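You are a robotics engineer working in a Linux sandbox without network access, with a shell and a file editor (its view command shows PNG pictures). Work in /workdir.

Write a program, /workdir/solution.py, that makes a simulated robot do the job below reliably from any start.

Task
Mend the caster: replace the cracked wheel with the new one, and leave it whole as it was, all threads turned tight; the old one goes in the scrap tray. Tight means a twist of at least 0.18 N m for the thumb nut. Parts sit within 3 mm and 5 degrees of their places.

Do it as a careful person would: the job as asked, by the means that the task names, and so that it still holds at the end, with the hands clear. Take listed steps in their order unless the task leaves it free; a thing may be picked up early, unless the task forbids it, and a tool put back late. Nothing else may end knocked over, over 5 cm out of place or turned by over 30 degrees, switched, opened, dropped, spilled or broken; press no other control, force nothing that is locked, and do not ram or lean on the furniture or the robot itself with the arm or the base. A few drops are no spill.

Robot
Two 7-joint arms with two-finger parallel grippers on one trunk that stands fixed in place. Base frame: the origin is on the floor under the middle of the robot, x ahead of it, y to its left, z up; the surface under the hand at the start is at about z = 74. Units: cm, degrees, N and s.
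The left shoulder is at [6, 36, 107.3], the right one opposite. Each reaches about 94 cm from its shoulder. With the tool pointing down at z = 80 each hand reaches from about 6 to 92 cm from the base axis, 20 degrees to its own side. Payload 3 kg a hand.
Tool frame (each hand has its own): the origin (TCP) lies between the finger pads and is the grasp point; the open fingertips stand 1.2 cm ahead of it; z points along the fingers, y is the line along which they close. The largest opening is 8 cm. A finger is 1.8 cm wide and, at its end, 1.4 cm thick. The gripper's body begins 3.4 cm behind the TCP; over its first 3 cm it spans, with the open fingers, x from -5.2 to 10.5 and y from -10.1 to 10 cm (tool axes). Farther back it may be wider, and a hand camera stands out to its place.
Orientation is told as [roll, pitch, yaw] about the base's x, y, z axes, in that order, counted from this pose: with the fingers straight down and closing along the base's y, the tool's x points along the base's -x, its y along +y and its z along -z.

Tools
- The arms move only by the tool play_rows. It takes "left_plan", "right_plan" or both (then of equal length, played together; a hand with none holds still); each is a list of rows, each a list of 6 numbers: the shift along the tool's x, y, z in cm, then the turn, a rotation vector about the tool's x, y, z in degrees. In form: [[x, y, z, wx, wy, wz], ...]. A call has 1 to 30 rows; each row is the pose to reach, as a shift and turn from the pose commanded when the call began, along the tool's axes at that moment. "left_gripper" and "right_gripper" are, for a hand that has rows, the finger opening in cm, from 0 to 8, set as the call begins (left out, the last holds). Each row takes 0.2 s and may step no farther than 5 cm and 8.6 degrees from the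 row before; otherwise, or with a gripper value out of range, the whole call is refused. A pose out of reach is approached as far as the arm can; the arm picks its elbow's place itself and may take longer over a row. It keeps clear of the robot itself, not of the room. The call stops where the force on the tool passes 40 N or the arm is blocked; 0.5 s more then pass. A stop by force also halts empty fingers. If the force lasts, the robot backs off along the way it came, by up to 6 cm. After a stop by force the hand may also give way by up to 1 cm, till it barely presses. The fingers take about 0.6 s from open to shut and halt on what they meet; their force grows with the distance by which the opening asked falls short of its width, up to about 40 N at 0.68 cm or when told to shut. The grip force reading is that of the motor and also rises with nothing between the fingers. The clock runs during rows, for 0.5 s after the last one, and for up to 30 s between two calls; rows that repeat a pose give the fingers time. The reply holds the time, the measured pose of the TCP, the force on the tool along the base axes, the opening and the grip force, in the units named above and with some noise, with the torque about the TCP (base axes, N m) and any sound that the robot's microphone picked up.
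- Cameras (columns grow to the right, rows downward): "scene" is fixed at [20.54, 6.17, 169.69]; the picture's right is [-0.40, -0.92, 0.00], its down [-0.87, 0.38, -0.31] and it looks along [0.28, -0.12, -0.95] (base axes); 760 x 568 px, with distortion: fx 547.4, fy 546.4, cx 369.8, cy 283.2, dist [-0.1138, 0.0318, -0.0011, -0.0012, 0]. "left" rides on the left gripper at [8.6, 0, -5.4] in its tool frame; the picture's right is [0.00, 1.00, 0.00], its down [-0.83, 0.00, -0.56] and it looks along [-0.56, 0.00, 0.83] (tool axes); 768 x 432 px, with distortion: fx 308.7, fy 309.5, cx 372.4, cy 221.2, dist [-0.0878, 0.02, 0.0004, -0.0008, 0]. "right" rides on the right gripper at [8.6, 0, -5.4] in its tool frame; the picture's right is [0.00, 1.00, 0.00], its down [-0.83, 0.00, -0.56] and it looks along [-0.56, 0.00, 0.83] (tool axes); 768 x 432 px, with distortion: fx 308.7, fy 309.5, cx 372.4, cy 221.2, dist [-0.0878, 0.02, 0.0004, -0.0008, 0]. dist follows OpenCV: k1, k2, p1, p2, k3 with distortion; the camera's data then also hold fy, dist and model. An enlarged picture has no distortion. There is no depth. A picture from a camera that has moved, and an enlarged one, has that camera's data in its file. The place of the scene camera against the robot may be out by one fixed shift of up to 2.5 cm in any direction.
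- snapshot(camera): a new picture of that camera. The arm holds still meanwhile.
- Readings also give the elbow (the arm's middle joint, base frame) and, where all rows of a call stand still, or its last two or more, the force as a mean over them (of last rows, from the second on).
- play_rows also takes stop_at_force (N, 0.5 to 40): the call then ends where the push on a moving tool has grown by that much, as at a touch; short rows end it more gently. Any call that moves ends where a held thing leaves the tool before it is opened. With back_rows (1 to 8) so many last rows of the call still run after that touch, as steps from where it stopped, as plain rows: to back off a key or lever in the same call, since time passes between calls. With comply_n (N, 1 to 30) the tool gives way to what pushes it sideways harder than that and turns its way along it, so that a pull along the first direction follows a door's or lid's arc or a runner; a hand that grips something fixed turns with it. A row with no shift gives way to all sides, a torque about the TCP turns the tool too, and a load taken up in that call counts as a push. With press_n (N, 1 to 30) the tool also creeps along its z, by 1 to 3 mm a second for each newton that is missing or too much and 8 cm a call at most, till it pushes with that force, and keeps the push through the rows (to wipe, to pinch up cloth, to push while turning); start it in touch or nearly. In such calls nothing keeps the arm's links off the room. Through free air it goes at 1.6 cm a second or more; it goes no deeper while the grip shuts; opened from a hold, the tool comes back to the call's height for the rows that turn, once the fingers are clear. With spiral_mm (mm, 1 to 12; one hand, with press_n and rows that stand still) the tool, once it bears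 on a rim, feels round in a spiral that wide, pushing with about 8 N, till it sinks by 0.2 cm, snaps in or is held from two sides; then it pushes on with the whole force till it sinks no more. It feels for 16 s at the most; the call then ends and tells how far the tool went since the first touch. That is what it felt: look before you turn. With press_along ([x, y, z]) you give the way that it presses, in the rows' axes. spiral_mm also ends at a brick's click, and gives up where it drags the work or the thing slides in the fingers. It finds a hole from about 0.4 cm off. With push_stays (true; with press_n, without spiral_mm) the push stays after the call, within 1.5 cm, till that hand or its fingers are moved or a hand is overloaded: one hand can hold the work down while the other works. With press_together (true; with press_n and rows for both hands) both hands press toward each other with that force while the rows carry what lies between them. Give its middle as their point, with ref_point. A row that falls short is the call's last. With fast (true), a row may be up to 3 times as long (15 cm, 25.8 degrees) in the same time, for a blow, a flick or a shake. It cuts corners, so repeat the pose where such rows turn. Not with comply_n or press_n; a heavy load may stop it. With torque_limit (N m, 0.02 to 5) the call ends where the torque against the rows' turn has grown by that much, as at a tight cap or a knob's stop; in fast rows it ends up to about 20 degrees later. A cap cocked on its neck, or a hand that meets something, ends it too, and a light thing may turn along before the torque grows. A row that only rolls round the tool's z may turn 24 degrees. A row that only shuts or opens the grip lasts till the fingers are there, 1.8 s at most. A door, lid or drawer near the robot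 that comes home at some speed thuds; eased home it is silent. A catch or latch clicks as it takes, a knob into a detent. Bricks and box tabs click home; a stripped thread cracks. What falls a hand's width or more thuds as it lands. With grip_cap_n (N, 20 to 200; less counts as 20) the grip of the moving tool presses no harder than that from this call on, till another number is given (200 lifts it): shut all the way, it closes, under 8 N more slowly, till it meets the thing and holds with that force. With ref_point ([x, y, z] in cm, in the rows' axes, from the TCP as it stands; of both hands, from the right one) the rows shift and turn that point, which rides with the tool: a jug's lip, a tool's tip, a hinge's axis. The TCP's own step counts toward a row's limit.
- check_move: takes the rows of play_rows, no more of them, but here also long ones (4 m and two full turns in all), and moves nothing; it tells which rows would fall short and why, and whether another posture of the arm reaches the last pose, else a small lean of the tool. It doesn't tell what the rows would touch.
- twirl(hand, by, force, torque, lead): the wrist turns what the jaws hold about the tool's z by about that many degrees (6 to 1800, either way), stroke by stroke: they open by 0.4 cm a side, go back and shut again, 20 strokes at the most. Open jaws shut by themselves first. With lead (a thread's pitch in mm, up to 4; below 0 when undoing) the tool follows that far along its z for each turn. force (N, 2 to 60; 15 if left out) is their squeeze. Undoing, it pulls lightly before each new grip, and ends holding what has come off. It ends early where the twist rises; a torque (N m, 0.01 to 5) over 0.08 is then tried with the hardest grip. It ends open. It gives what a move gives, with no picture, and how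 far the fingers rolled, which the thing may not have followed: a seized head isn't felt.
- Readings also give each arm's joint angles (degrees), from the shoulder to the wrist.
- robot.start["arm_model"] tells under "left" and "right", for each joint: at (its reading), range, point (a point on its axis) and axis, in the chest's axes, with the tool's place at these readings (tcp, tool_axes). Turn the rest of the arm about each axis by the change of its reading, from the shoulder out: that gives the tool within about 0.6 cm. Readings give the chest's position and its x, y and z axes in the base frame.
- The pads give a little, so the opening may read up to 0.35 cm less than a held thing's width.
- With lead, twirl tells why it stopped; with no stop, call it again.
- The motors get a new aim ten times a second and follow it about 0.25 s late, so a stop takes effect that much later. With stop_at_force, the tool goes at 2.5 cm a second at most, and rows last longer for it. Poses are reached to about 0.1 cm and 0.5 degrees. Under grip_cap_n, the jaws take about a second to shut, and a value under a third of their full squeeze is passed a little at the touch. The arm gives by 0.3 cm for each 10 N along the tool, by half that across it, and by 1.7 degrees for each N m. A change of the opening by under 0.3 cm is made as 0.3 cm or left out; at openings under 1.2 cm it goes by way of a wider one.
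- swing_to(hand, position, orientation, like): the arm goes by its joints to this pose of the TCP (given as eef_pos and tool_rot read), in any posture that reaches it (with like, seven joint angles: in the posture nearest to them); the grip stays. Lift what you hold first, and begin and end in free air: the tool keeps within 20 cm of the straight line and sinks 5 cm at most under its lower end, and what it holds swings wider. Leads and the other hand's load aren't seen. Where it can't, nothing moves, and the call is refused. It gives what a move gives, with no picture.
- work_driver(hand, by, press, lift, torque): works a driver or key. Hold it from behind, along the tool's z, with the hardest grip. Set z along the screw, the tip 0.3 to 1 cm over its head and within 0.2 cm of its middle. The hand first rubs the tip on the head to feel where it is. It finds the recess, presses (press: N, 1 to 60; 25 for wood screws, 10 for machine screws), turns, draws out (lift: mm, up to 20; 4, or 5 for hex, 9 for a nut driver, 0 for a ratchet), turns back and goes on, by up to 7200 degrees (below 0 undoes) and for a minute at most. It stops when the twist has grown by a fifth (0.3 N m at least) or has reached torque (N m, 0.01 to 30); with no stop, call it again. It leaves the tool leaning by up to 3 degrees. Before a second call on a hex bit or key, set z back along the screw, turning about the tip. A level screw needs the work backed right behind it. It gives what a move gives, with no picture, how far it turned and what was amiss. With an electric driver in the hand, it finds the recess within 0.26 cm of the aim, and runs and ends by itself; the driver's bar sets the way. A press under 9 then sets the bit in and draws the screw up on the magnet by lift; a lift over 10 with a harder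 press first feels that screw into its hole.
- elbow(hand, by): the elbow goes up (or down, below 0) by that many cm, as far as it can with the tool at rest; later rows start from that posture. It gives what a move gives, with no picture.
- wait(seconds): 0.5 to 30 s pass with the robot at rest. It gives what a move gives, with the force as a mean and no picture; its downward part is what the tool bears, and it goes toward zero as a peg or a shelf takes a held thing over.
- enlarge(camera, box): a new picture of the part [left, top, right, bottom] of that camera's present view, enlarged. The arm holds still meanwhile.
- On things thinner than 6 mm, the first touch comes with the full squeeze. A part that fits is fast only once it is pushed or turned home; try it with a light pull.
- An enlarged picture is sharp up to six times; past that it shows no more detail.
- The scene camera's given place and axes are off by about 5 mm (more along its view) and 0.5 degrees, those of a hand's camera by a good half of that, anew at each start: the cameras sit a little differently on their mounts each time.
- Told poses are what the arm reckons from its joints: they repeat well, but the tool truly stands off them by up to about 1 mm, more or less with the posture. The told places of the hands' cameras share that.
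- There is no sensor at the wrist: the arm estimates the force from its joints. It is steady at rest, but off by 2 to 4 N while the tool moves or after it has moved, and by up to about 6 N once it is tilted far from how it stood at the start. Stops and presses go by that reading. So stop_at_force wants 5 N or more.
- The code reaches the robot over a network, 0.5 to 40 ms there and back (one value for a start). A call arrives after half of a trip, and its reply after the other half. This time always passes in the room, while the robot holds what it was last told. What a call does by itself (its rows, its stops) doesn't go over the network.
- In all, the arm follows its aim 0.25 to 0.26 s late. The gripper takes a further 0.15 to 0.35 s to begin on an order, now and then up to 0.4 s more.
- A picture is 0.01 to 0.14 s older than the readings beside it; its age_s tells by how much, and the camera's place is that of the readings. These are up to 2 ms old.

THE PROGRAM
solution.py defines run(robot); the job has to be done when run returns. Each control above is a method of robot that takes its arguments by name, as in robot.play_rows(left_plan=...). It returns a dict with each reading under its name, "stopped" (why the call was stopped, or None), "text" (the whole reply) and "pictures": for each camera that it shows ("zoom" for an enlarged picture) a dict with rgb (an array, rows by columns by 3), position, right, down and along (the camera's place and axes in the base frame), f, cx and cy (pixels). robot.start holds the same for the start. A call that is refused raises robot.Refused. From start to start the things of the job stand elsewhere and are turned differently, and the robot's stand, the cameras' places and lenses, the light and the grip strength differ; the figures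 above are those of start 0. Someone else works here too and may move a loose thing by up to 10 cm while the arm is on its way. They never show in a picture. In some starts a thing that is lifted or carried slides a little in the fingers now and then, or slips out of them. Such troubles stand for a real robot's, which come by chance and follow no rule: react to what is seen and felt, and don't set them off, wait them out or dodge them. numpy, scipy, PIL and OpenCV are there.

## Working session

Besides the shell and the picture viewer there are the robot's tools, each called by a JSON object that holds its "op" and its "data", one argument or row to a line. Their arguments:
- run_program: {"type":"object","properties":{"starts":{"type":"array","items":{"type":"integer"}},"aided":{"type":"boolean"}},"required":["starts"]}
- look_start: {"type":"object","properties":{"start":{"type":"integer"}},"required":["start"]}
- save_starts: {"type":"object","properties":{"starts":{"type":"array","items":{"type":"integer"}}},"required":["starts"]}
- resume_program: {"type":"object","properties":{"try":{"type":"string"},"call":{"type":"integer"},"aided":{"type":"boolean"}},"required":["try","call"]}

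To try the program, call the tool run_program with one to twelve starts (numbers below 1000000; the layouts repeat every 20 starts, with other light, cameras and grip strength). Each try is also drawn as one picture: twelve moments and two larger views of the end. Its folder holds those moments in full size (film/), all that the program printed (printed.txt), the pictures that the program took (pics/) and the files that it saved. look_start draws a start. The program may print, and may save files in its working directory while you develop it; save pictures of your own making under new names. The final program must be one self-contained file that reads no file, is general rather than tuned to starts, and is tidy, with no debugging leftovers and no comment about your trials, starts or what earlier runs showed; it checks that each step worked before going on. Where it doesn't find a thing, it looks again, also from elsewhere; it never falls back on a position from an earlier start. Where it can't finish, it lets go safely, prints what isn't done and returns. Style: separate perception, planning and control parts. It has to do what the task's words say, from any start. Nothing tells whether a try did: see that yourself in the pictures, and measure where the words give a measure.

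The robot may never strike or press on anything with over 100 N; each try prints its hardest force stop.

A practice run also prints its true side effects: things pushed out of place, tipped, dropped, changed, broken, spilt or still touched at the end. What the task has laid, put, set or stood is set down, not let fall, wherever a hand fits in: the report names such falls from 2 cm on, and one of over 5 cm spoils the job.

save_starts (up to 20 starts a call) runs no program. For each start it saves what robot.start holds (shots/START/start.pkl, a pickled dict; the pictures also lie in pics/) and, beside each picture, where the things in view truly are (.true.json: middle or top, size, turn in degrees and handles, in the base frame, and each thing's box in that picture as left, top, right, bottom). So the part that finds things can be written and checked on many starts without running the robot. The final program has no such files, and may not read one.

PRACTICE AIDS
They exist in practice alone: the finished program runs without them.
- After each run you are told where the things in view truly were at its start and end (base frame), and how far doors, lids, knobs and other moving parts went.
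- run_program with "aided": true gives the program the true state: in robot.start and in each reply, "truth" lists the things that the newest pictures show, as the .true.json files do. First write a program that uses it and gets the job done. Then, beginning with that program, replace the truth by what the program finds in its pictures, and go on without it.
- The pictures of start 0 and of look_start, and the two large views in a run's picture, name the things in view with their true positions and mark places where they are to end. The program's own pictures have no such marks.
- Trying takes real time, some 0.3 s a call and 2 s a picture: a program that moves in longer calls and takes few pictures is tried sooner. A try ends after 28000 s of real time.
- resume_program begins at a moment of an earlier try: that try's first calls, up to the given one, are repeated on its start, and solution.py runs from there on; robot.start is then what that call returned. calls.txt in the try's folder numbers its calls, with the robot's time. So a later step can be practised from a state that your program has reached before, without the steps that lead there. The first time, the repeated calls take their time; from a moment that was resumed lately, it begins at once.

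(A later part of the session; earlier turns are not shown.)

View /workdir/tmp/m_scene0.png

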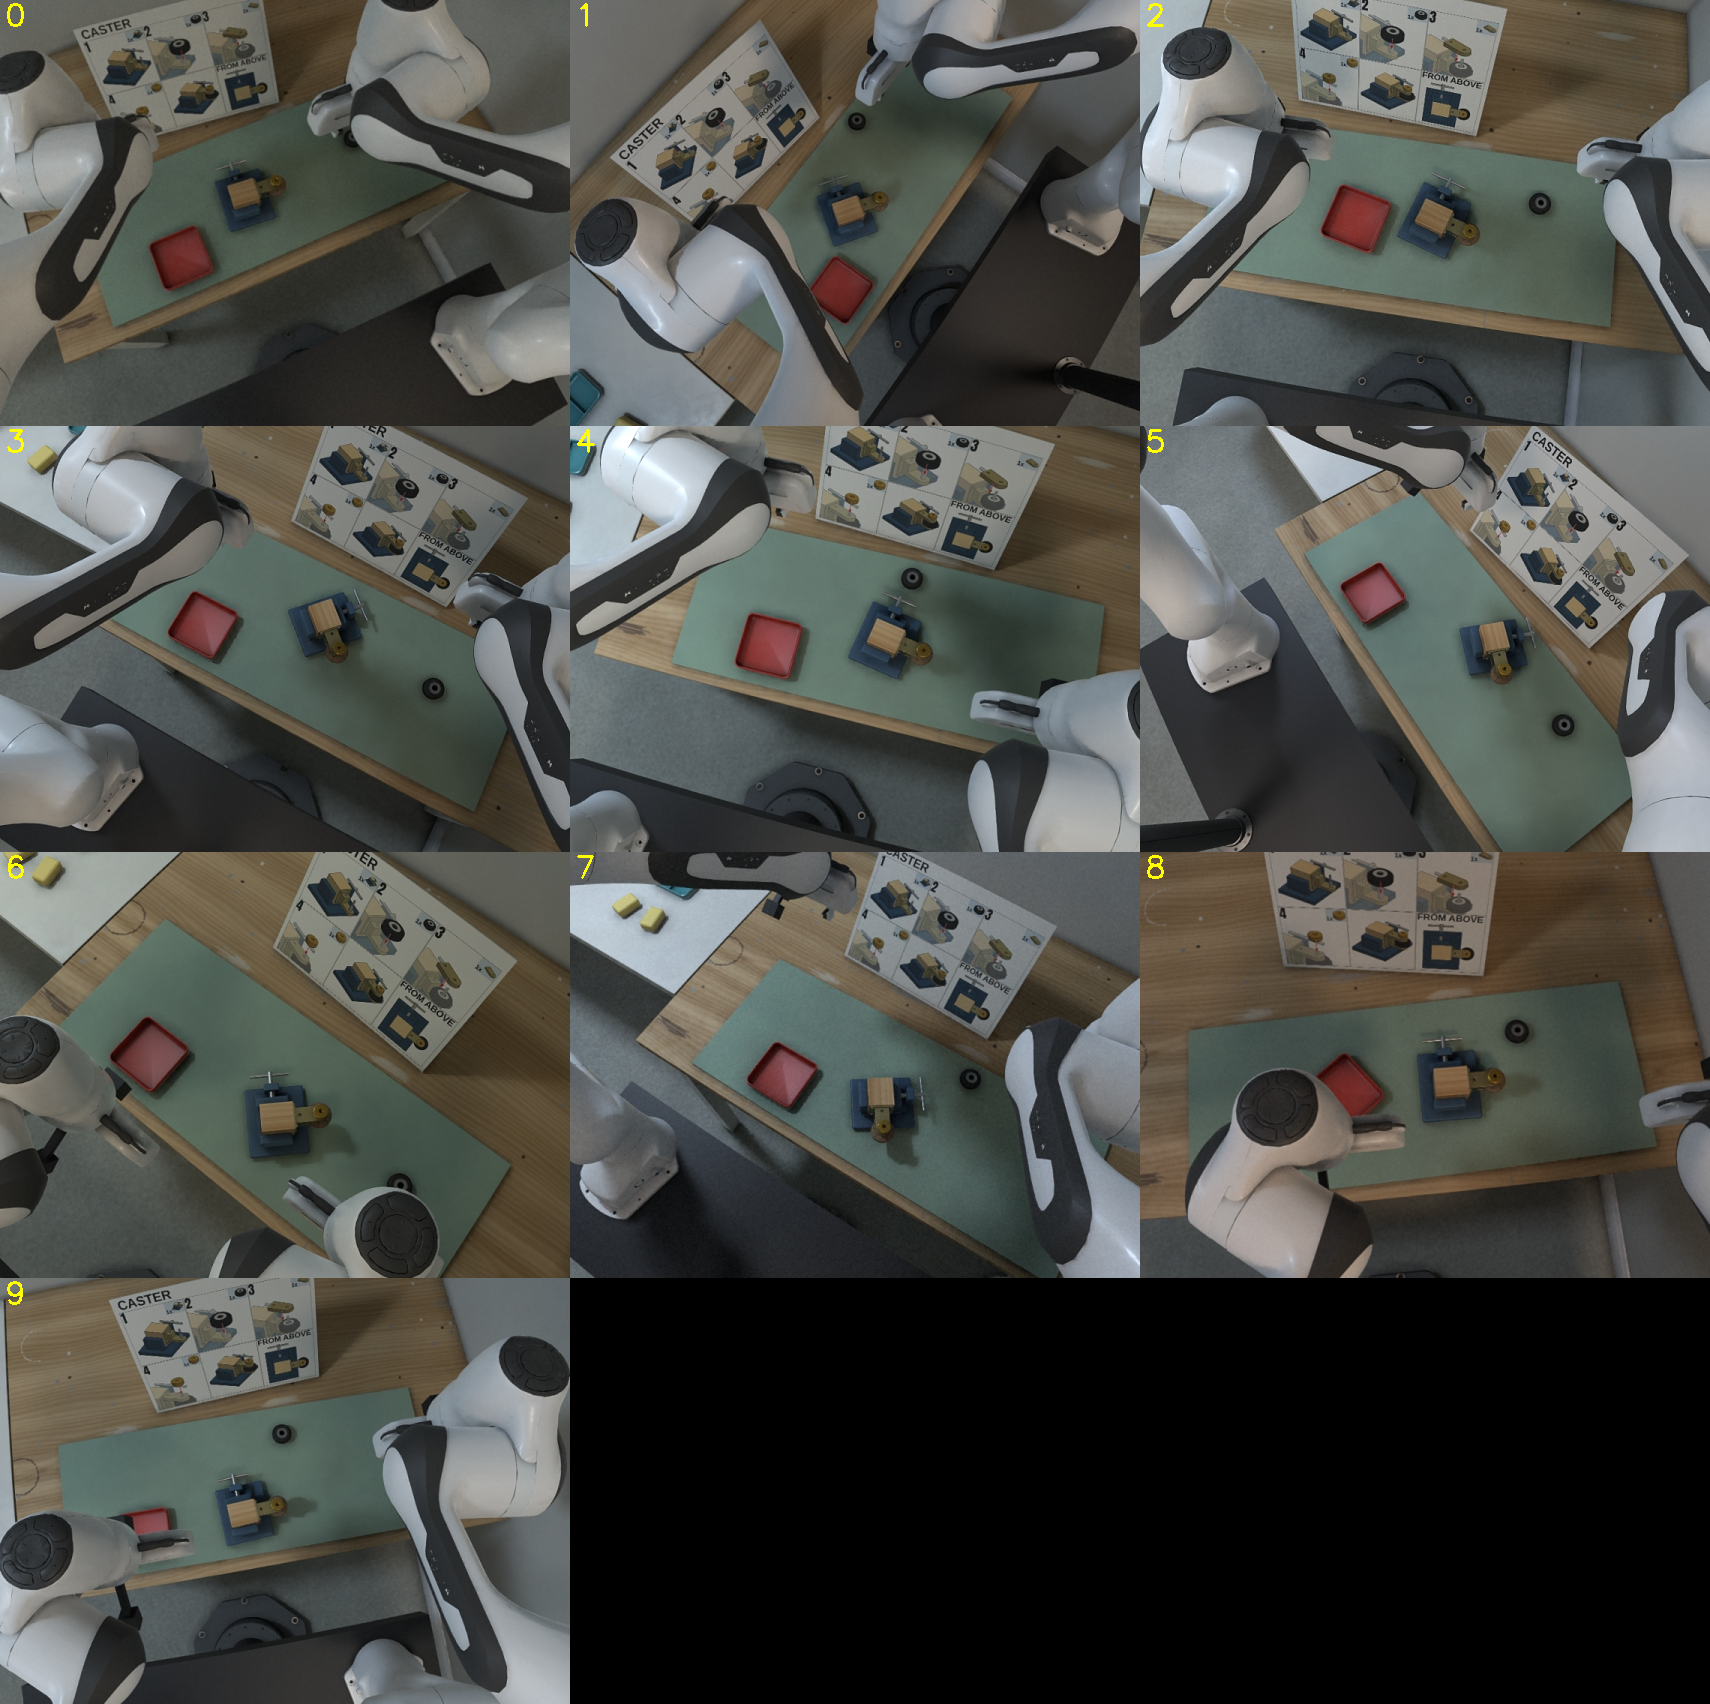

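View /workdir/tmp/m_scene1.png

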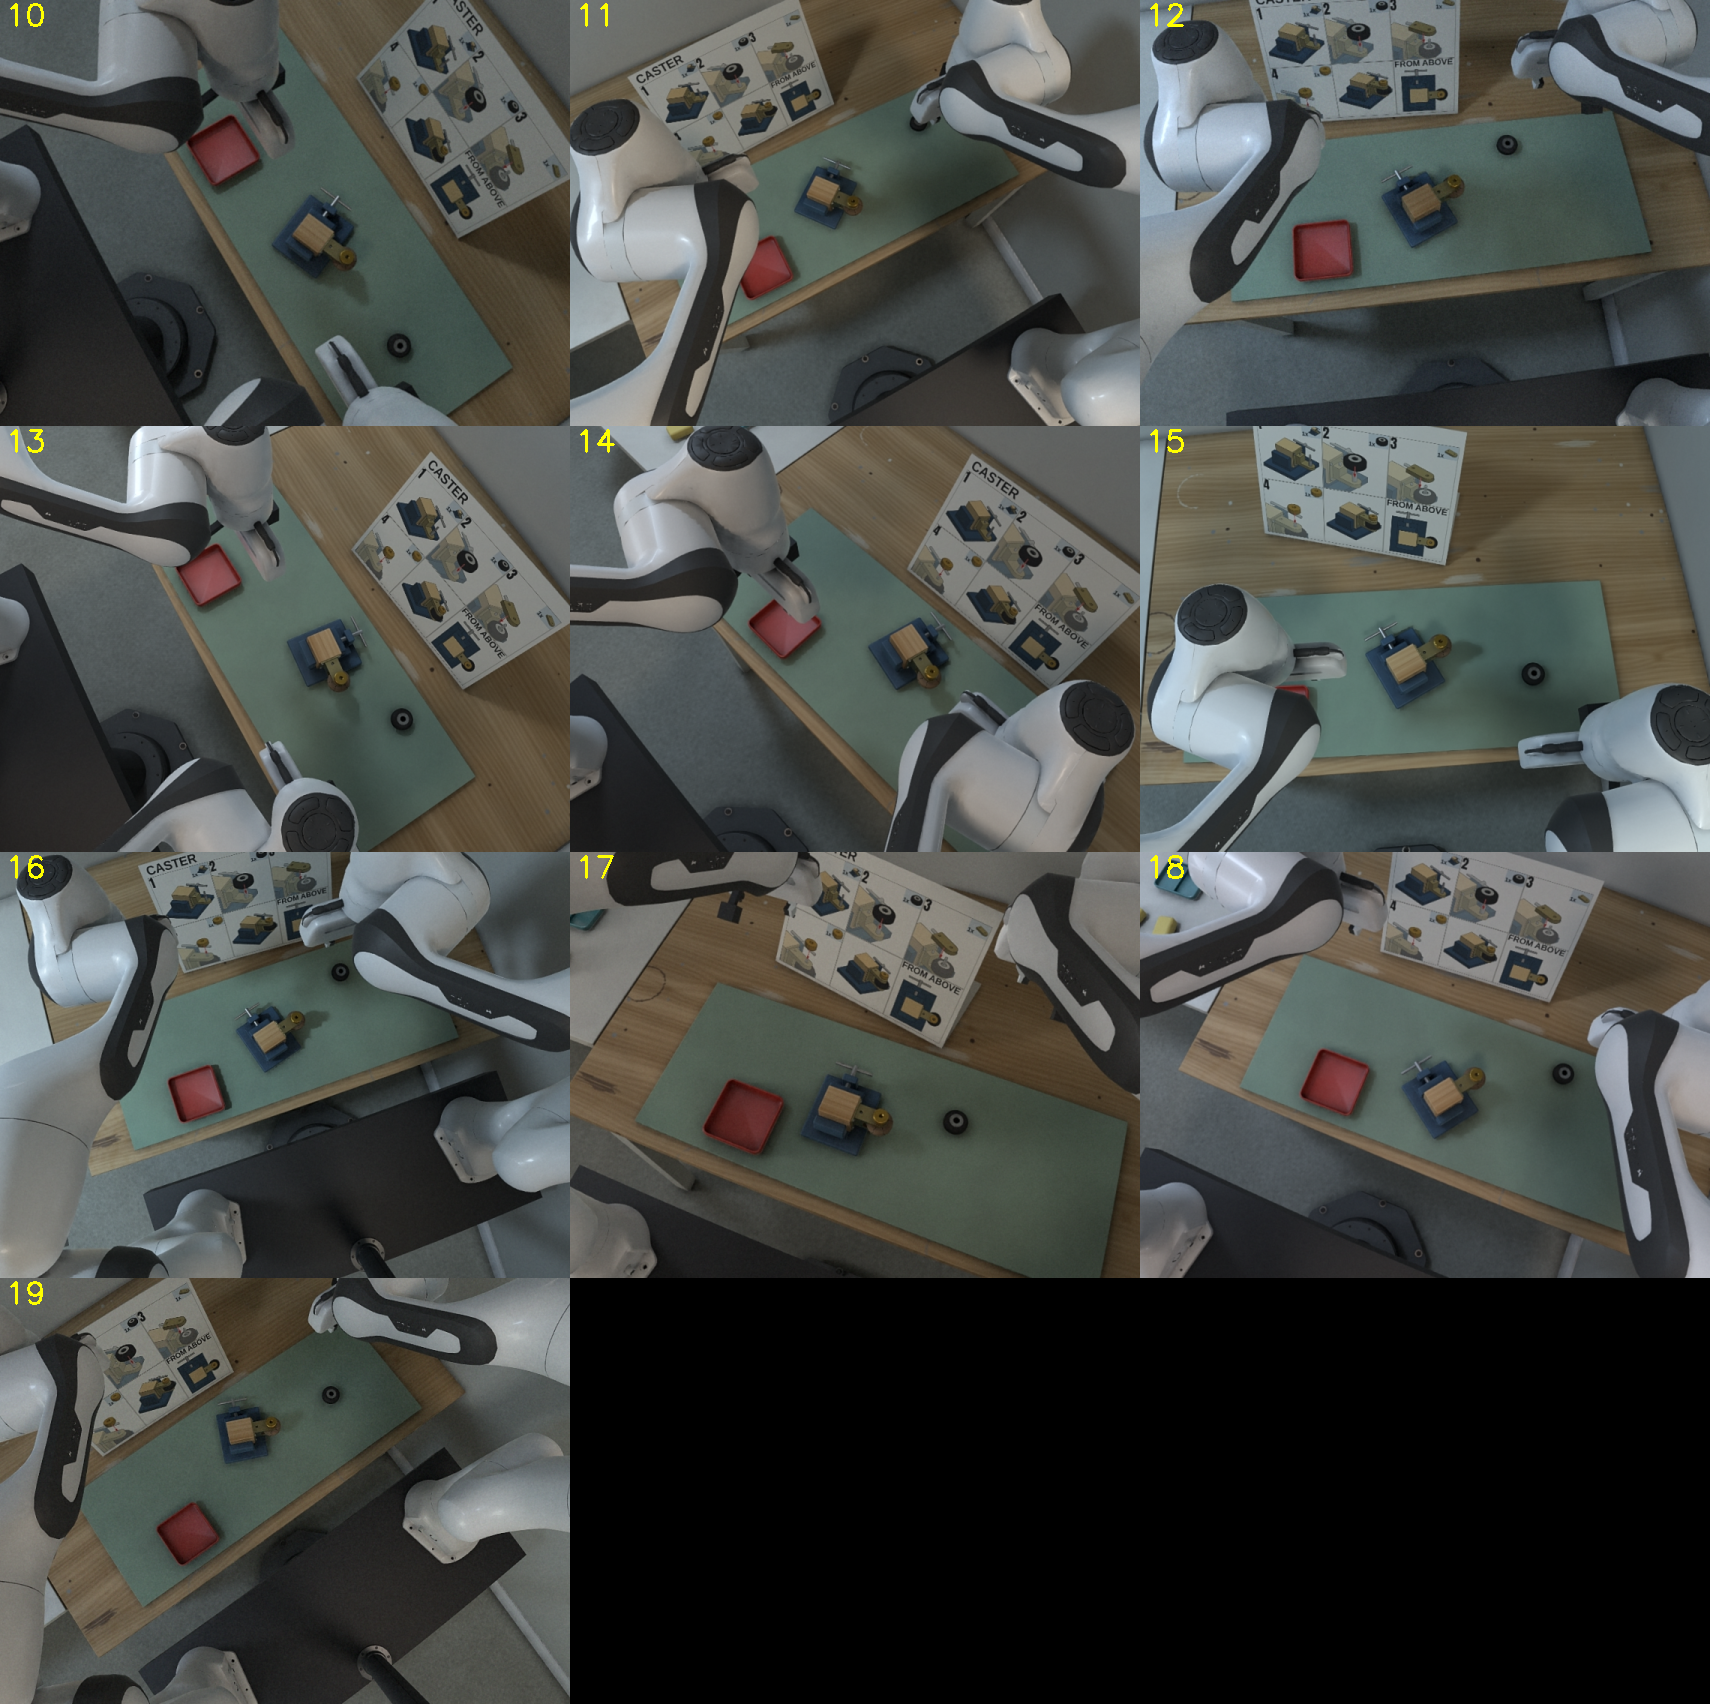

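```bash
cd /workdir; python3 -c "
import pickle, json
for s in range(20):
    d=pickle.load(open(f'shots/{s}/start.pkl','rb'))
    T={}
    for c in ['scene','left','right']:
        for t in json.load(open(f'shots/{s}/pics/000_{c}.true.json'))['things']:
            if 'centre' in t: T[t['name']]=t
    print('--',s,'L',d['left_eef_pos'],d['left_tool_rot'],'R',d['right_eef_pos'],d['right_tool_rot'],d['chest position'], d['pictures']['scene']['position'])
    print('   '+' | '.join(f\"{n}: {t['centre']} {t['size']} {t['yaw']:.0f}\" for n,t in sorted(T.items())))
"
```

```text
-- 0 L [57.57, 20.4, 105.05] [0.0, 0.1, 0.0] R [48.54, -22.88, 106.89] [0.0, 0.0, 0.1] [0.02, 0.01, 107.31] [ 20.54   6.17 169.69]
   caster leaflet: [88.5, -0.2, 87.3] [42.0, 19.3, 26.5] -96 | caster vise: [55.2, -2.9, 79.0] [14.9, 15.8, 8.2] -95 | caster work board: [55.9, -7.1, 74.4] [90.0, 35.0, 0.9] -89 | cracked wheel: [52.8, -8.8, 80.2] [4.7, 4.5, 1.9] -95 | new wheel: [58.5, -32.6, 75.8] [4.7, 4.5, 1.9] 32 | scrap tray: [46.6, 17.8, 76.0] [12.0, 12.0, 2.2] -89 | side plate: [52.9, -7.3, 81.8] [5.7, 2.8, 0.9] -95 | thumb nut: [52.8, -8.8, 83.0] [2.7, 2.6, 1.6] -95
-- 1 L [59.61, 26.91, 106.37] [0.0, 0.0, 0.0] R [55.61, -21.04, 104.19] [0.0, 0.0, 0.0] [-0.01, -0.02, 107.3] [ 35.99  19.39 171.81]
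   caster leaflet: [83.6, 3.6, 87.3] [42.0, 19.3, 26.5] -95 | caster vise: [50.4, -1.6, 79.0] [14.9, 15.8, 8.2] -123 | caster work board: [50.0, -8.5, 74.4] [90.0, 35.0, 0.9] -89 | cracked wheel: [45.5, -5.6, 80.2] [4.7, 4.5, 1.9] -123 | new wheel: [63.2, -21.0, 75.8] [4.7, 4.5, 1.9] 139 | scrap tray: [40.4, 16.3, 76.0] [12.0, 12.0, 2.2] -89 | side plate: [46.3, -4.3, 81.8] [5.7, 2.8, 0.9] -123 | thumb nut: [45.5, -5.6, 83.0] [2.7, 2.6, 1.6] -123
-- 2 L [56.31, 28.07, 106.29] [0.0, 0.0, 0.1] R [58.95, -26.71, 107.99] [0.0, 0.0, 0.0] [0.01, -0.01, 107.31] [ 34.26   1.28 175.81]
   caster leaflet: [87.7, 15.7, 87.3] [42.0, 19.3, 26.5] -94 | caster vise: [56.3, 0.1, 79.0] [14.9, 15.8, 8.2] -107 | caster work board: [56.0, 7.1, 74.4] [90.0, 35.0, 0.9] -90 | cracked wheel: [52.8, -5.1, 80.2] [4.7, 4.5, 1.9] -107 | new wheel: [62.7, -20.1, 75.8] [4.7, 4.5, 1.9] 173 | scrap tray: [53.4, 18.7, 76.0] [12.0, 12.0, 2.2] -13 | side plate: [53.2, -3.7, 81.8] [5.7, 2.8, 0.9] -107 | thumb nut: [52.8, -5.1, 83.0] [2.7, 2.6, 1.6] -107
-- 3 L [47.44, 31.56, 110.51] [0.0, 0.0, 0.1] R [55.16, -17.54, 108.34] [0.1, -0.1, -0.1] [0.01, 0.0, 107.31] [ 22.28   3.85 172.09]
   caster leaflet: [82.4, 5.9, 87.3] [42.0, 19.3, 26.5] -93 | caster vise: [53.9, 6.5, 79.0] [14.9, 15.8, 8.2] -132 | caster work board: [50.1, 7.1, 74.4] [90.0, 35.0, 0.9] -90 | cracked wheel: [48.4, 3.3, 80.2] [4.7, 4.5, 1.9] -132 | new wheel: [52.3, -19.0, 75.8] [4.7, 4.5, 1.9] 70 | scrap tray: [41.0, 32.1, 76.0] [12.0, 12.0, 2.2] -90 | side plate: [49.4, 4.4, 81.8] [5.7, 2.8, 0.9] -132 | thumb nut: [48.4, 3.3, 83.0] [2.7, 2.6, 1.6] -132
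-- 4 L [66.45, 14.23, 108.25] [0.0, 0.0, 0.0] R [44.43, -32.63, 106.55] [0.0, 0.0, 0.0] [0.01, -0.01, 107.3] [ 37.45  -6.55 170.37]
   caster leaflet: [90.3, -10.4, 87.3] [42.0, 19.3, 26.5] -93 | caster vise: [58.7, -12.5, 79.0] [14.9, 15.8, 8.2] -100 | caster work board: [59.8, -12.1, 74.4] [90.0, 35.0, 0.9] -90 | cracked wheel: [55.8, -18.1, 80.2] [4.7, 4.5, 1.9] -100 | new wheel: [72.5, -13.2, 75.8] [4.7, 4.5, 1.9] -9 | scrap tray: [50.6, 12.8, 76.0] [12.0, 12.0, 2.2] -90 | side plate: [56.1, -16.6, 81.8] [5.7, 2.8, 0.9] -100 | thumb nut: [55.8, -18.1, 83.0] [2.7, 2.6, 1.6] -100
-- 5 L [56.13, 27.08, 102.53] [0.0, -0.1, 0.0] R [64.09, -23.7, 103.09] [0.0, 0.0, 0.0] [-0.01, 0.01, 107.33] [ 19.55 -16.64 168.79]
   caster leaflet: [78.4, 11.6, 87.3] [42.0, 19.3, 26.5] -84 | caster vise: [52.5, 0.5, 79.0] [14.9, 15.8, 8.2] -113 | caster work board: [45.3, 4.3, 74.4] [90.0, 35.0, 0.9] -90 | cracked wheel: [48.3, -4.2, 80.2] [4.7, 4.5, 1.9] -113 | new wheel: [53.7, -20.4, 75.8] [4.7, 4.5, 1.9] 76 | scrap tray: [36.3, 29.2, 76.0] [12.0, 12.0, 2.2] -90 | side plate: [48.9, -2.9, 81.8] [5.7, 2.8, 0.9] -113 | thumb nut: [48.3, -4.3, 83.0] [2.7, 2.6, 1.6] -113
-- 6 L [51.39, 12.5, 102.92] [0.0, 0.0, 0.0] R [59.41, -23.74, 103.33] [0.0, 0.0, 0.1] [-0.0, -0.02, 107.29] [ 53.9  -15.71 174.77]
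   caster vise: [73.1, -3.2, 79.0] [14.9, 15.8, 8.2] -46 | caster work board: [74.9, 0.7, 74.4] [90.0, 35.0, 0.9] -90 | cracked wheel: [75.9, -8.9, 80.2] [4.7, 4.5, 1.9] -46 | new wheel: [75.4, -28.7, 75.8] [4.7, 4.5, 1.9] -122 | scrap tray: [65.9, 25.7, 76.0] [12.0, 12.0, 2.2] -90 | side plate: [74.9, -7.8, 81.8] [5.7, 2.8, 0.9] -46 | thumb nut: [75.9, -8.9, 83.0] [2.7, 2.6, 1.6] -46
-- 7 L [58.23, 25.87, 105.33] [0.0, 0.0, 0.1] R [45.52, -28.3, 107.7] [0.0, -0.2, -0.1] [-0.01, 0.0, 107.29] [  8.89 -11.65 169.78]
   caster leaflet: [80.3, 4.7, 87.3] [42.0, 19.3, 26.5] -94 | caster vise: [41.0, -4.2, 79.0] [14.9, 15.8, 8.2] -146 | caster work board: [44.5, -5.2, 74.4] [90.0, 35.0, 0.9] -90 | cracked wheel: [35.0, -6.0, 80.2] [4.7, 4.5, 1.9] -146 | new wheel: [57.1, -16.5, 75.8] [4.7, 4.5, 1.9] 64 | scrap tray: [35.6, 19.9, 76.0] [12.0, 12.0, 2.2] -90 | side plate: [36.2, -5.2, 81.8] [5.7, 2.8, 0.9] -146 | thumb nut: [35.0, -6.0, 83.0] [2.7, 2.6, 1.6] -146
-- 8 L [52.15, 2.46, 101.77] [0.0, 0.0, 0.1] R [50.36, -44.99, 110.93] [0.0, 0.0, 0.0] [-0.02, -0.0, 107.3] [ 43.18  -7.21 172.75]
   caster vise: [65.9, -18.3, 79.0] [14.9, 15.8, 8.2] -91 | caster work board: [65.3, -10.1, 74.4] [90.0, 35.0, 0.9] -89 | cracked wheel: [63.9, -24.3, 80.2] [4.7, 4.5, 1.9] -91 | new wheel: [74.3, -31.2, 75.8] [4.7, 4.5, 1.9] -146 | scrap tray: [65.0, 4.1, 76.0] [12.0, 12.0, 2.2] -53 | side plate: [63.9, -22.8, 81.8] [5.7, 2.8, 0.9] -91 | thumb nut: [63.9, -24.3, 83.0] [2.7, 2.6, 1.6] -91
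-- 9 L [40.73, 5.26, 108.55] [0.0, 0.0, 0.0] R [49.41, -42.97, 110.9] [0.0, 0.0, 0.0] [0.0, -0.0, 107.3] [ 37.65 -14.95 173.13]
   caster vise: [49.2, -12.2, 79.0] [14.9, 15.8, 8.2] -87 | caster work board: [55.4, -11.7, 74.4] [90.0, 35.0, 0.9] -90 | cracked wheel: [47.6, -18.3, 80.2] [4.7, 4.5, 1.9] -87 | new wheel: [65.4, -22.7, 75.8] [4.7, 4.5, 1.9] -17 | scrap tray: [46.6, 13.4, 76.0] [12.0, 12.0, 2.2] -90 | side plate: [47.5, -16.8, 81.8] [5.7, 2.8, 0.9] -87 | thumb nut: [47.6, -18.3, 83.0] [2.7, 2.6, 1.6] -87
-- 10 L [54.36, 11.44, 110.07] [0.0, 0.0, 0.0] R [46.36, -31.1, 111.66] [0.0, 0.0, 0.0] [-0.01, -0.01, 107.31] [ 43.33 -14.9  174.77]
   caster vise: [59.4, -6.8, 79.0] [14.9, 15.8, 8.2] -69 | caster work board: [60.4, -5.1, 74.4] [90.0, 35.0, 0.9] -89 | cracked wheel: [59.9, -13.1, 80.2] [4.7, 4.5, 1.9] -69 | new wheel: [60.7, -33.3, 75.8] [4.7, 4.5, 1.9] 107 | scrap tray: [51.1, 19.8, 76.0] [12.0, 12.0, 2.2] -89 | side plate: [59.3, -11.7, 81.8] [5.7, 2.8, 0.9] -69 | thumb nut: [59.9, -13.1, 83.0] [2.7, 2.6, 1.6] -69
-- 11 L [59.4, 12.7, 110.68] [0.0, 0.0, 0.1] R [59.47, -36.18, 105.06] [0.0, 0.0, 0.0] [0.03, 0.02, 107.29] [ 33.13   0.58 170.22]
   caster vise: [64.3, -11.5, 79.0] [14.9, 15.8, 8.2] -142 | caster work board: [64.9, -12.9, 74.4] [90.0, 35.0, 0.9] -90 | cracked wheel: [58.4, -13.7, 80.2] [4.7, 4.5, 1.9] -142 | new wheel: [72.1, -41.1, 75.8] [4.7, 4.5, 1.9] 95 | scrap tray: [56.0, 12.2, 76.0] [12.0, 12.0, 2.2] -90 | side plate: [59.5, -12.8, 81.8] [5.7, 2.8, 0.9] -142 | thumb nut: [58.3, -13.7, 83.0] [2.7, 2.6, 1.6] -142
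-- 12 L [55.29, 30.89, 104.17] [0.0, 0.0, 0.0] R [64.55, -19.18, 104.02] [0.0, 0.0, 0.0] [-0.01, 0.02, 107.3] [ 20.69  11.46 170.9 ]
   caster leaflet: [87.5, 15.8, 87.3] [42.0, 19.3, 26.5] -93 | caster vise: [55.6, 5.8, 79.0] [14.9, 15.8, 8.2] -66 | caster work board: [56.0, 3.0, 74.4] [90.0, 35.0, 0.9] -90 | cracked wheel: [56.3, -0.4, 80.2] [4.7, 4.5, 1.9] -66 | new wheel: [66.8, -14.5, 75.8] [4.7, 4.5, 1.9] -10 | scrap tray: [46.8, 28.0, 76.0] [12.0, 12.0, 2.2] -90 | side plate: [55.7, 0.9, 81.8] [5.7, 2.8, 0.9] -66 | thumb nut: [56.3, -0.5, 83.0] [2.7, 2.6, 1.6] -66
-- 13 L [61.55, 10.5, 105.43] [0.0, 0.0, 0.0] R [48.16, -30.74, 102.11] [0.0, 0.0, 0.1] [0.01, 0.02, 107.29] [ 48.56 -22.91 173.64]
   caster vise: [70.2, -9.2, 79.0] [14.9, 15.8, 8.2] -96 | caster work board: [65.0, -2.9, 74.4] [90.0, 35.0, 0.9] -88 | cracked wheel: [67.7, -15.0, 80.2] [4.7, 4.5, 1.9] -96 | new wheel: [76.1, -28.7, 75.8] [4.7, 4.5, 1.9] -89 | scrap tray: [55.3, 21.9, 76.0] [12.0, 12.0, 2.2] -88 | side plate: [67.8, -13.5, 81.8] [5.7, 2.8, 0.9] -96 | thumb nut: [67.7, -15.0, 83.0] [2.7, 2.6, 1.6] -96
-- 14 L [52.32, 18.54, 106.84] [0.0, 0.1, 0.0] R [58.48, -23.14, 101.74] [0.0, 0.0, 0.0] [0.01, -0.01, 107.29] [ 37.93 -15.31 169.62]
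   caster vise: [71.5, 0.6, 79.0] [14.9, 15.8, 8.2] -104 | caster work board: [65.6, 0.9, 74.4] [90.0, 35.0, 0.9] -89 | cracked wheel: [68.2, -4.8, 80.2] [4.7, 4.5, 1.9] -104 | new wheel: [65.0, -27.7, 75.8] [4.7, 4.5, 1.9] 178 | scrap tray: [56.2, 25.8, 76.0] [12.0, 12.0, 2.2] -89 | side plate: [68.6, -3.4, 81.8] [5.7, 2.8, 0.9] -104 | thumb nut: [68.2, -4.8, 83.0] [2.7, 2.6, 1.6] -104
-- 15 L [58.59, 13.19, 102.43] [0.0, 0.0, 0.0] R [43.84, -28.87, 107.27] [0.0, 0.1, 0.0] [0.02, 0.01, 107.31] [ 39.74  -6.83 177.85]
   caster vise: [66.8, -5.9, 79.0] [14.9, 15.8, 8.2] -64 | caster work board: [65.2, -4.1, 74.4] [90.0, 35.0, 0.9] -91 | cracked wheel: [67.8, -12.1, 80.2] [4.7, 4.5, 1.9] -64 | new wheel: [61.6, -31.1, 75.8] [4.7, 4.5, 1.9] -61 | scrap tray: [56.7, 21.0, 76.0] [12.0, 12.0, 2.2] -91 | side plate: [67.1, -10.8, 81.8] [5.7, 2.8, 0.9] -64 | thumb nut: [67.8, -12.2, 83.0] [2.7, 2.6, 1.6] -64
-- 16 L [60.48, 26.42, 104.86] [0.0, 0.0, 0.0] R [50.9, -13.31, 109.5] [0.0, 0.0, -0.1] [-0.01, 0.0, 107.31] [ 27.8    8.64 172.57]
   caster leaflet: [76.9, 0.1, 87.3] [42.0, 19.3, 26.5] -93 | caster vise: [45.3, 4.6, 79.0] [14.9, 15.8, 8.2] -74 | caster work board: [45.4, 2.8, 74.4] [90.0, 35.0, 0.9] -90 | cracked wheel: [45.1, -1.7, 80.2] [4.7, 4.5, 1.9] -74 | new wheel: [54.6, -17.8, 75.8] [4.7, 4.5, 1.9] 41 | scrap tray: [36.2, 27.7, 76.0] [12.0, 12.0, 2.2] -90 | side plate: [44.7, -0.3, 81.8] [5.7, 2.8, 0.9] -74 | thumb nut: [45.1, -1.8, 83.0] [2.7, 2.6, 1.6] -74
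-- 17 L [62.82, 27.28, 105.42] [0.0, 0.0, 0.0] R [59.24, -19.98, 110.63] [0.0, 0.0, -0.1] [-0.01, 0.01, 107.3] [ 10.71  -7.26 170.4 ]
   caster leaflet: [78.2, 11.3, 87.3] [42.0, 19.3, 26.5] -101 | caster vise: [44.6, 4.7, 79.0] [14.9, 15.8, 8.2] -90 | caster work board: [44.9, -1.6, 74.4] [90.0, 35.0, 0.9] -91 | cracked wheel: [42.7, -1.3, 80.2] [4.7, 4.5, 1.9] -90 | new wheel: [49.5, -14.4, 75.8] [4.7, 4.5, 1.9] 108 | scrap tray: [36.2, 23.4, 76.0] [12.0, 12.0, 2.2] -91 | side plate: [42.7, 0.2, 81.8] [5.7, 2.8, 0.9] -90 | thumb nut: [42.7, -1.3, 83.0] [2.7, 2.6, 1.6] -90
-- 18 L [64.49, 19.37, 109.65] [0.0, 0.1, 0.1] R [59.85, -33.16, 109.74] [0.0, 0.0, 0.0] [-0.01, 0.0, 107.3] [ 32.11  -9.24 171.72]
   caster leaflet: [90.2, -0.8, 87.3] [42.0, 19.3, 26.5] -86 | caster vise: [52.9, -6.8, 79.0] [14.9, 15.8, 8.2] -36 | caster work board: [55.2, -9.1, 74.4] [90.0, 35.0, 0.9] -89 | cracked wheel: [56.6, -11.9, 80.2] [4.7, 4.5, 1.9] -36 | new wheel: [66.2, -30.2, 75.8] [4.7, 4.5, 1.9] 137 | scrap tray: [45.6, 15.6, 76.0] [12.0, 12.0, 2.2] -89 | side plate: [55.4, -11.0, 81.8] [5.7, 2.8, 0.9] -36 | thumb nut: [56.6, -11.9, 83.0] [2.7, 2.6, 1.6] -36
-- 19 L [63.57, 17.5, 110.36] [0.0, 0.0, 0.1] R [50.11, -36.36, 103.67] [0.0, 0.0, 0.0] [0.02, -0.0, 107.29] [ 21.98   2.73 175.14]
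   caster leaflet: [76.8, 5.3, 87.3] [42.0, 19.3, 26.5] -92 | caster vise: [50.6, -8.9, 79.0] [14.9, 15.8, 8.2] -114 | caster work board: [46.0, -6.1, 74.4] [90.0, 35.0, 0.9] -90 | cracked wheel: [46.4, -13.6, 80.2] [4.7, 4.5, 1.9] -114 | new wheel: [45.4, -32.4, 75.8] [4.7, 4.5, 1.9] -17 | scrap tray: [37.0, 19.0, 76.0] [12.0, 12.0, 2.2] -90 | side plate: [47.0, -12.3, 81.8] [5.7, 2.8, 0.9] -114 | thumb nut: [46.4, -13.6, 83.0] [2.7, 2.6, 1.6] -114
```

```bash
cd /workdir; cat > lib0.py <<'EOF'
import numpy as np, cv2, pickle, time
from scipy.spatial.transform import Rotation as Rot
R0 = np.diag([-1.0, 1.0, -1.0])
def rpy2R(rpy): return Rot.from_euler('xyz', rpy, degrees=True).as_matrix() @ R0
def R2rpy(R): return Rot.from_matrix(R @ R0.T).as_euler('xyz', degrees=True)
class Arm:
    def __init__(s, robot, side):
        s.r=robot; s.side=side; s.last=robot.start
        s.p=np.array(robot.start[side+'_eef_pos'],float); s.R=rpy2R(robot.start[side+'_tool_rot'])
    def meas(s):
        return np.array(s.last[s.side+'_eef_pos'],float), rpy2R(s.last[s.side+'_tool_rot'])
    def info(s,tag=''):
        l=s.last;k=s.side
        print(tag,'t',l['time_s'],'p',l[k+'_eef_pos'],l[k+'_tool_rot'],'F',l[k+'_force'],'T',l[k+'_torque'],'w',l[k+'_gripper_width'],l[k+'_grip_force'],'stop',l['stopped'])
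    def go(s,p,R=None,grip=None,step=4.0,astep=8.0,hold=0,**kw):
        p=np.array(p,float); R=s.R if R is None else R
        while True:
            d=s.R.T@(p-s.p); w=np.degrees(Rot.from_matrix(s.R.T@R).as_rotvec())
            n=max(1,int(np.ceil(max(np.linalg.norm(d)/step,np.linalg.norm(w)/astep))))
            m=min(n,30-hold)
            rows=[list(np.r_[d,w]*(i+1)/n) for i in range(m)]
            rows+= [rows[-1]]*hold
            a={s.side+'_plan':[[float(x) for x in r] for r in rows]}
            if grip is not None: a[s.side+'_gripper']=grip
            s.last=s.r.play_rows(**a,**kw)
            if s.last['stopped']:
                s.p,s.R=s.meas(); return s.last
            s.p=s.p+s.R@d*m/n; s.R=s.R@Rot.from_rotvec(np.radians(w*m/n)).as_matrix()
            if m==n: return s.last
def truth(rep,name):
    for t in rep['truth']:
        if t['name']==name and 'centre' in t: return t
def camlook(target,yaw,dist,pitch=0):
    R=Rot.from_euler('z',yaw,degrees=True).as_matrix()@Rot.from_euler('y',pitch,degrees=True).as_matrix()@R0
    c=np.array(target)-R@np.array([-0.56,0,0.83])*dist
    return c-R@np.array([8.6,0,-5.4]),R
EOF
cat > e1.py <<'EOF'
def run(robot):
    print(type(robot.start['truth']), robot.start['truth'])
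    A=Arm(robot,'right'); 
    tr=robot.start
    nut=np.array(truth(tr,'thumb nut')['centre']); lf=np.array(truth(tr,'caster leaflet')['centre'])
    p,R=camlook(lf+[0,0,0],0,38,-25); A.go(p,R); A.info('leaf')
    r=robot.snapshot(camera='right'); print(r['text'])
    for box in ([200,60,400,210],[300,60,500,210],[400,60,600,210],[200,190,400,340],[300,190,500,340],[400,190,600,340]):
        r=robot.enlarge(camera='right',box=box)
    print(r['text']); print({k:(v if k!='rgb' else v.shape) for k,v in r['pictures']['zoom'].items()})
    A.go([45,-15,100],rpy2R([0,0,0]))
    for yaw,pitch in ((0,0),(0,-30),(60,-30),(85,0),(0,25)):
        p,R=camlook(nut-[0,0,2],yaw,22,pitch); A.go(p,R); A.info('v')
        print(A.last['text'])
        robot.enlarge(camera='right',box=[272,146,472,296])
EOF
cat lib0.py e1.py > solution.py
```

```text
(no output)
```

{"op": "run_program", "data": {
  "starts": [0],
  "aided": true
}}

```text
start 0: the program ran to its end; ended at 11 s after 19 calls; force stops 0; side effects: none; picture: runs/002_start0/film.png
truly, at the start (base frame, cm): caster vise middle [55.2, -2.9, 79.0], turned -95.0 degrees; new wheel middle [58.5, -32.6, 75.8], turned 32.0 degrees; side plate middle [52.9, -7.3, 81.8], turned -95.0 degrees; thumb nut middle [52.8, -8.8, 83.0], turned -95.0 degrees; cracked wheel middle [52.8, -8.8, 80.2], turned -95.0 degrees; scrap tray top [46.6, 17.8, 75.3], turned -89.0 degrees; scrap tray middle [46.6, 17.8, 76.0], turned -89.0 degrees; caster work board middle [55.9, -7.1, 74.4], turned -89.0 degrees; caster leaflet middle [88.5, -0.2, 87.3], turned -96.0 degrees
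truly, at the end (base frame, cm): caster vise middle [55.2, -2.9, 79.0], turned -95.0 degrees; side plate middle [52.9, -7.3, 81.8], turned -95.0 degrees; thumb nut middle [52.8, -8.8, 83.0], turned -95.0 degrees; cracked wheel middle [52.8, -8.8, 80.2], turned -95.0 degrees; scrap tray top [46.6, 17.8, 75.3], turned -89.0 degrees; caster work board middle [55.9, -7.1, 74.4], turned -89.0 degrees; scrap tray middle [46.6, 17.8, 76.0], turned -89.0 degrees; caster leaflet middle [88.5, -0.2, 87.3], turned -96.0 degrees
]
right_eef_pos: [47.99, -17.2, 90.31]
right_tool_rot: [-0.3, -30.0, 60.5]
right_force: [0.2, 0.2, -1.0]
right_torque: [-0.06, -0.05, 0.06]
right_gripper_width: 8.0
right_grip_force: 0.0
right_joint angles: [-30.3, 20.1, 40.1, 129.7, -145.3, -19.7, 94.2]
right_elbow: [23.2, -39.91, 134.81]
right joints allow a turn about the tool's z of: [50.0, -320.0]
chest position: [0.01, 0.03, 107.31]
chest axes: [[1.0, -0.0001, 0.0001], [0.0001, 1.0, -0.0002], [-0.0001, 0.0002, 1.0]]
v t 10.6 p [49.6, -15.42, 91.53] [-2.0, -18.7, 70.2] F [-1.2, -0.5, -0.8] T [0.13, -0.27, 0.07] w 8.0 0.1 stop None
time_s: 10.6
left_eef_pos: [57.53, 20.38, 105.03]
left_tool_rot: [0.0, 0.1, 0.0]
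left_force: [-0.1, -0.7, -0.9]
left_torque: [0.07, 0.09, 0.06]
left_gripper_width: 8.0
left_grip_force: 0.1
left_joint angles: [12.1, -0.3, 4.7, 122.0, 0.0, 58.3, 16.9]
left_elbow: [13.81, 33.6, 138.9]
right_eef_pos: [49.6, -15.42, 91.53]
right_tool_rot: [-2.0, -18.7, 70.2]
right_force: [-1.2, -0.5, -0.8]
right_torque: [0.13, -0.27, 0.07]
right_gripper_width: 8.0
right_grip_force: 0.1
right_joint angles: [3.2, 21.0, 15.4, 114.9, -164.8, -32.7, 115.1]
right_elbow: [24.6, -32.8, 133.91]
right hand out of reach, approached as far as the arm can: row 3 (row 3: joint 5, 6 at its end (1 is at the shoulder); short by 1.7 cm and 8.0 degrees)
right joints allow a turn about the tool's z of: [10.0, -320.0]
chest position: [0.02, 0.01, 107.31]
chest axes: [[1.0, 0.0001, 0.0], [-0.0001, 1.0, 0.0], [0.0, 0.0, 1.0]]
v t 11.4 p [49.58, -15.36, 91.45] [-1.7, -18.7, 68.8] F [-1.6, -0.1, 0.0] T [0.12, -0.36, 0.04] w 8.0 0.1 stop None
time_s: 11.4
left_eef_pos: [57.52, 20.42, 105.02]
left_tool_rot: [0.0, 0.1, 0.0]
left_force: [-0.6, -0.7, -0.7]
left_torque: [0.05, 0.04, 0.05]
left_gripper_width: 8.0
left_grip_force: 0.1
left_joint angles: [12.1, -0.3, 4.7, 122.0, 0.0, 58.3, 16.8]
left_elbow: [13.81, 33.6, 138.9]
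right_eef_pos: [49.58, -15.36, 91.45]
right_tool_rot: [-1.7, -18.7, 68.8]
right_force: [-1.6, -0.1, 0.0]
right_torque: [0.12, -0.36, 0.04]
right_gripper_width: 8.0
right_grip_force: 0.1
right_joint angles: [3.7, 21.0, 14.9, 115.0, -164.5, -32.5, 116.4]
right_elbow: [24.61, -32.7, 133.99]
right hand out of reach, approached as far as the arm can: row 1 (row 1: joint 5, 6 at its end (1 is at the shoulder); short by 0.4 cm and 7.0 degrees)
right joints allow a turn about the tool's z of: [10.0, -320.0]
chest position: [0.01, 0.01, 107.31]
chest axes: [[1.0, 0.0, 0.0001], [0.0, 1.0, 0.0], [-0.0001, 0.0, 1.0]]
```

```bash
cd /workdir; ls runs/002_start0 runs/002_start0/pics; cat runs/002_start0/calls.txt; head -c 5000 runs/002_start0/printed.txt
```

```text
runs/002_start0:
calls.txt
film
film.png
pics
printed.txt
solution.py

runs/002_start0/pics:
000_left.json
000_left.png
000_right.json
000_right.png
000_scene.json
000_scene.png
002_right.json
002_right.png
003_zoom.json
003_zoom.png
004_zoom.json
004_zoom.png
005_zoom.json
005_zoom.png
006_zoom.json
006_zoom.png
007_zoom.json
007_zoom.png
008_zoom.json
008_zoom.png
012_zoom.json
012_zoom.png
014_zoom.json
014_zoom.png
016_zoom.json
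016_zoom.png
019_zoom.json
019_zoom.png
021_zoom.json
021_zoom.png
1 2.1 s play_rows
2 2.2 s snapshot
3 2.2 s enlarge
4 2.3 s enlarge
5 2.3 s enlarge
6 2.4 s enlarge
7 2.4 s enlarge
8 2.5 s enlarge
9 4.5 s play_rows
10 5.6 s play_rows
11 5.7 s enlarge
12 7.1 s play_rows
13 7.1 s enlarge
14 9.3 s play_rows
15 9.3 s enlarge
16 10.6 s play_rows
17 10.7 s enlarge
18 11.4 s play_rows
19 11.4 s enlarge
<class 'list'> [{'name': 'caster vise', 'centre': [55.2, -2.9, 79.0], 'size': [14.9, 15.8, 8.2], 'yaw': -95.0, 'tilt': 0, 'foot_top_z': [74.9, 83.1]}, {'name': 'new wheel', 'centre': [58.5, -32.6, 75.8], 'size': [4.7, 4.5, 1.9], 'yaw': 32.0, 'tilt': 0, 'foot_top_z': [74.9, 76.8]}, {'name': 'side plate', 'centre': [52.9, -7.3, 81.8], 'size': [5.7, 2.8, 0.9], 'yaw': -95.0, 'tilt': 0, 'foot_top_z': [81.3, 82.2]}, {'name': 'thumb nut', 'centre': [52.8, -8.8, 83.0], 'size': [2.7, 2.6, 1.6], 'yaw': -95.0, 'tilt': 0, 'foot_top_z': [82.2, 83.8]}, {'name': 'cracked wheel', 'centre': [52.8, -8.8, 80.2], 'size': [4.7, 4.5, 1.9], 'yaw': -95.0, 'tilt': 0, 'foot_top_z': [79.3, 81.2]}, {'name': 'scrap tray', 'top': [46.6, 17.8, 75.3], 'size': [11.4, 11.4], 'yaw': -89.0}, {'name': 'scrap tray', 'centre': [46.6, 17.8, 76.0], 'size': [12.0, 12.0, 2.2], 'yaw': -89.0, 'tilt': 0, 'foot_top_z': [74.9, 77.1]}, {'name': 'caster work board', 'centre': [55.9, -7.1, 74.4], 'size': [90.0, 35.0, 0.9], 'yaw': -89.0, 'tilt': 0, 'foot_top_z': [74.0, 74.9]}, {'name': 'caster leaflet', 'centre': [88.5, -0.2, 87.3], 'size': [42.0, 19.3, 26.5], 'yaw': -96.0, 'tilt': 0, 'foot_top_z': [74.0, 100.5]}]
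leaf t 2.1 p [65.91, -0.25, 105.64] [0.0, -24.8, 0.2] F [-0.6, -1.0, 0.0] T [0.09, -0.15, 0.18] w 8.0 0.0 stop None
taken
2.75 times; it has an f, cx and cy of its own
{'position': array([ 55.84,  -0.37, 106.99]), 'right': array([-3.e-03,  1.e+00,  3.e-04]), 'down': array([0.5132, 0.0014, 0.8583]), 'along': array([ 0.8583,  0.0027, -0.5132]), 'f': 848.6, 'cx': 13.9, 'cy': 90.1, 'age_s': 0.049, 'rgb': (435, 768, 3)}
v t 5.6 p [48.99, -8.83, 93.86] [0.0, 0.0, 0.2] F [-0.2, -0.1, 0.3] T [0.03, -0.25, -0.03] w 8.0 0.0 stop None
time_s: 5.6
left_eef_pos: [57.54, 20.4, 105.05]
left_tool_rot: [0.0, 0.0, 0.0]
left_force: [-1.9, 0.3, 0.4]
left_torque: [-0.16, -0.04, 0.06]
left_gripper_width: 8.0
left_grip_force: 0.0
left_joint angles: [12.1, -0.2, 4.7, 122.0, 0.0, 58.3, 16.8]
left_elbow: [13.81, 33.6, 138.9]
right_eef_pos: [48.99, -8.83, 93.86]
right_tool_rot: [0.0, 0.0, 0.2]
right_force: [-0.2, -0.1, 0.3]
right_torque: [0.03, -0.25, -0.03]
right_gripper_width: 8.0
right_grip_force: 0.0
right_joint angles: [13.9, 4.7, 18.4, 134.6, -2.3, 41.0, 33.7]
right_elbow: [15.5, -30.99, 138.1]
right joints allow a turn about the tool's z of: [80.0, -240.0]
chest position: [-0.0, 0.01, 107.31]
chest axes: [[1.0, 0.0, 0.0002], [0.0, 1.0, 0.0], [-0.0002, 0.0, 1.0]]
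v t 7.1 p [43.03, -8.84, 90.28] [0.3, -30.2, -0.3] F [-0.7, -0.5, -0.4] T [-0.01, -0.11, 0.22] w 8.0 0.1 stop None
time_s: 7.1
left_eef_pos: [57.55, 20.39, 105.04]
left_tool_rot: [0.0, 0.1, 0.0]
left_force: [-1.7, -1.1, 0.1]
left_torque: [0.19, 0.09, 0.03]
left_gripper_width: 8.0
left_grip_force: 0.0
left_joint angles: [12.1, -0.2, 4.7, 122.0, 0.0, 58.3, 16.8]
left_elbow: [13.81, 33.6, 138.9]
right_eef_pos: [43.03, -8.84, 90.28]
right_tool_rot: [0.3, -30.2, -0.3]
right_force: [-0.7, -0.5, -0.4]
right_torque: [-0.01, -0.11, 0.22]
right_gripper_width: 8.0
right_grip_force: 0.1
right_joint angles: [15.8, 0.3, 17.2, 150.3, -78.6, 16.2, 107.6]
right_elbow: [13.11, -31.5, 138.9]
right joints allow a turn about the tool's z of: [10.0, -310.0]
chest position: [0.02, 0.0, 107.31]
chest axes: [[1.0, 0.0, 0.0], [0.0, 1.0, 0.0001], [0.0, -0.0001, 1.0]]
v t 9.3 p [47.99, -17.2, 90.31] [-0.3, -30.0, 60.5] F [0.2, 0.2, -1.0] T [-0.06, -0.05, 0.06] w 8.0 0.0 stop None
time_s: 9.3
left_eef_pos: [57.55, 20.39, 105.05]
left_tool_rot: [0.0, 0.0, 0.0]
left_force: [0.1, -0.4, -0.5]
left_torque: [-0.01, 0.09, 0.17]
left_gripper_width: 8.0
left_grip_force: 0.0
left_joint angles: [12.1, -0.2, 4.7, 122.0, 0.0, 58.3, 16.8]
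left_elbow: [13.81, 33.6, 138.9]
right_eef_pos: [47.99, -17.2, 90.31]
right_tool_rot: [-0.3, -30.0, 60.5]
right_force: [0.2, 0.2, -1.0]
right_torque: [-0.06, -0.05, 0.06]
right_gripper_width: 8.0
right_grip_force: 0.0
right_joint angles: [-30.3, 20.1, 40.1, 129.7, -145.3, -19.7, 94.2]
right_elbow: [23.2, -39.91, 134.81]
right joints allow a turn about the tool's z of: [50.0, -320.0]
chest position: [0.01, 0.03, 107.31]
chest axes: [[1.0, -0.0001, 0.0001], [0.0001, 1.0, -0.0002], [-0.0001, 0.0002, 1.0]]
v t 10.6 p [49.6, -15.42, 91.53] [-2.0, -18.7, 70.2] F [-1.2, -0.5, -0.8] T [0.13, -0.27, 0.07] w 8.0 0.1 stop None
time_s: 10.6
left_eef_pos: [57.53, 20.38, 105.03]
left_tool_rot: [0.0, 0.1, 0.0]
left_force: [-0.1, -0.7, -0.9]
left_torque: [0.07, 0.09, 0.06]
left_gripper_width: 8.0
left_grip_force: 0.1
left_joint angles: [12.1, -0.3, 4.7, 122.0, 0.0, 58.3, 16.9]
left_elbow: [13.81, 33.6, 138.9]
right_eef_pos: [49.6, -15.42, 91.53]
right_tool_rot: [-2.0, -18.7, 70.2]
right_force: [-1.2, -0.5, -0.8]
right_torque: [0.13, -0.27, 0.07]
right_gripper_width: 8.0
right_grip_force: 0.1
right_joint angles: [3.2, 21.0, 15.4, 114.9, -164.8, -32.7, 115.1]
right_elbow: [24.6, -32.8, 133.91]
right hand out of reach, approached as far as the arm can: row 3 (row 3: joint 5, 6 at its end (1 is at the shoulder); short by 1.7 cm and 8.0 d
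```

```bash
cd /workdir; cat > mont.py <<'EOF'
import sys, cv2, numpy as np
out=sys.argv[1]; cols=int(sys.argv[2]); W=int(sys.argv[3]); fs=sys.argv[4:]
ims=[]
for f in fs:
    im=cv2.imread(f); h,w=im.shape[:2]
    im=cv2.resize(im,(W,int(h*W/w)),interpolation=cv2.INTER_AREA if W<w else cv2.INTER_CUBIC)
    im=np.clip(255*(im/255.)**0.75,0,255).astype(np.uint8)
    cv2.putText(im,'/'.join(f.split('/')[-3::2])[-28:],(4,14),0,0.45,(0,255,255),1)
    ims.append(im)
H=max(i.shape[0] for i in ims)
ims=[np.pad(i,((0,H-i.shape[0]),(0,0),(0,0))) for i in ims]
while len(ims)%cols: ims.append(ims[0]*0)
cv2.imwrite(out,np.vstack([np.hstack(ims[i:i+cols]) for i in range(0,len(ims),cols)]))
EOF
P=runs/002_start0/pics; python3 mont.py tmp/a.png 2 768 $P/003_zoom.png $P/005_zoom.png $P/006_zoom.png $P/008_zoom.png; python3 mont.py tmp/b.png 2 768 $P/012_zoom.png $P/014_zoom.png $P/016_zoom.png $P/019_zoom.png
```

```text
(no output)
```

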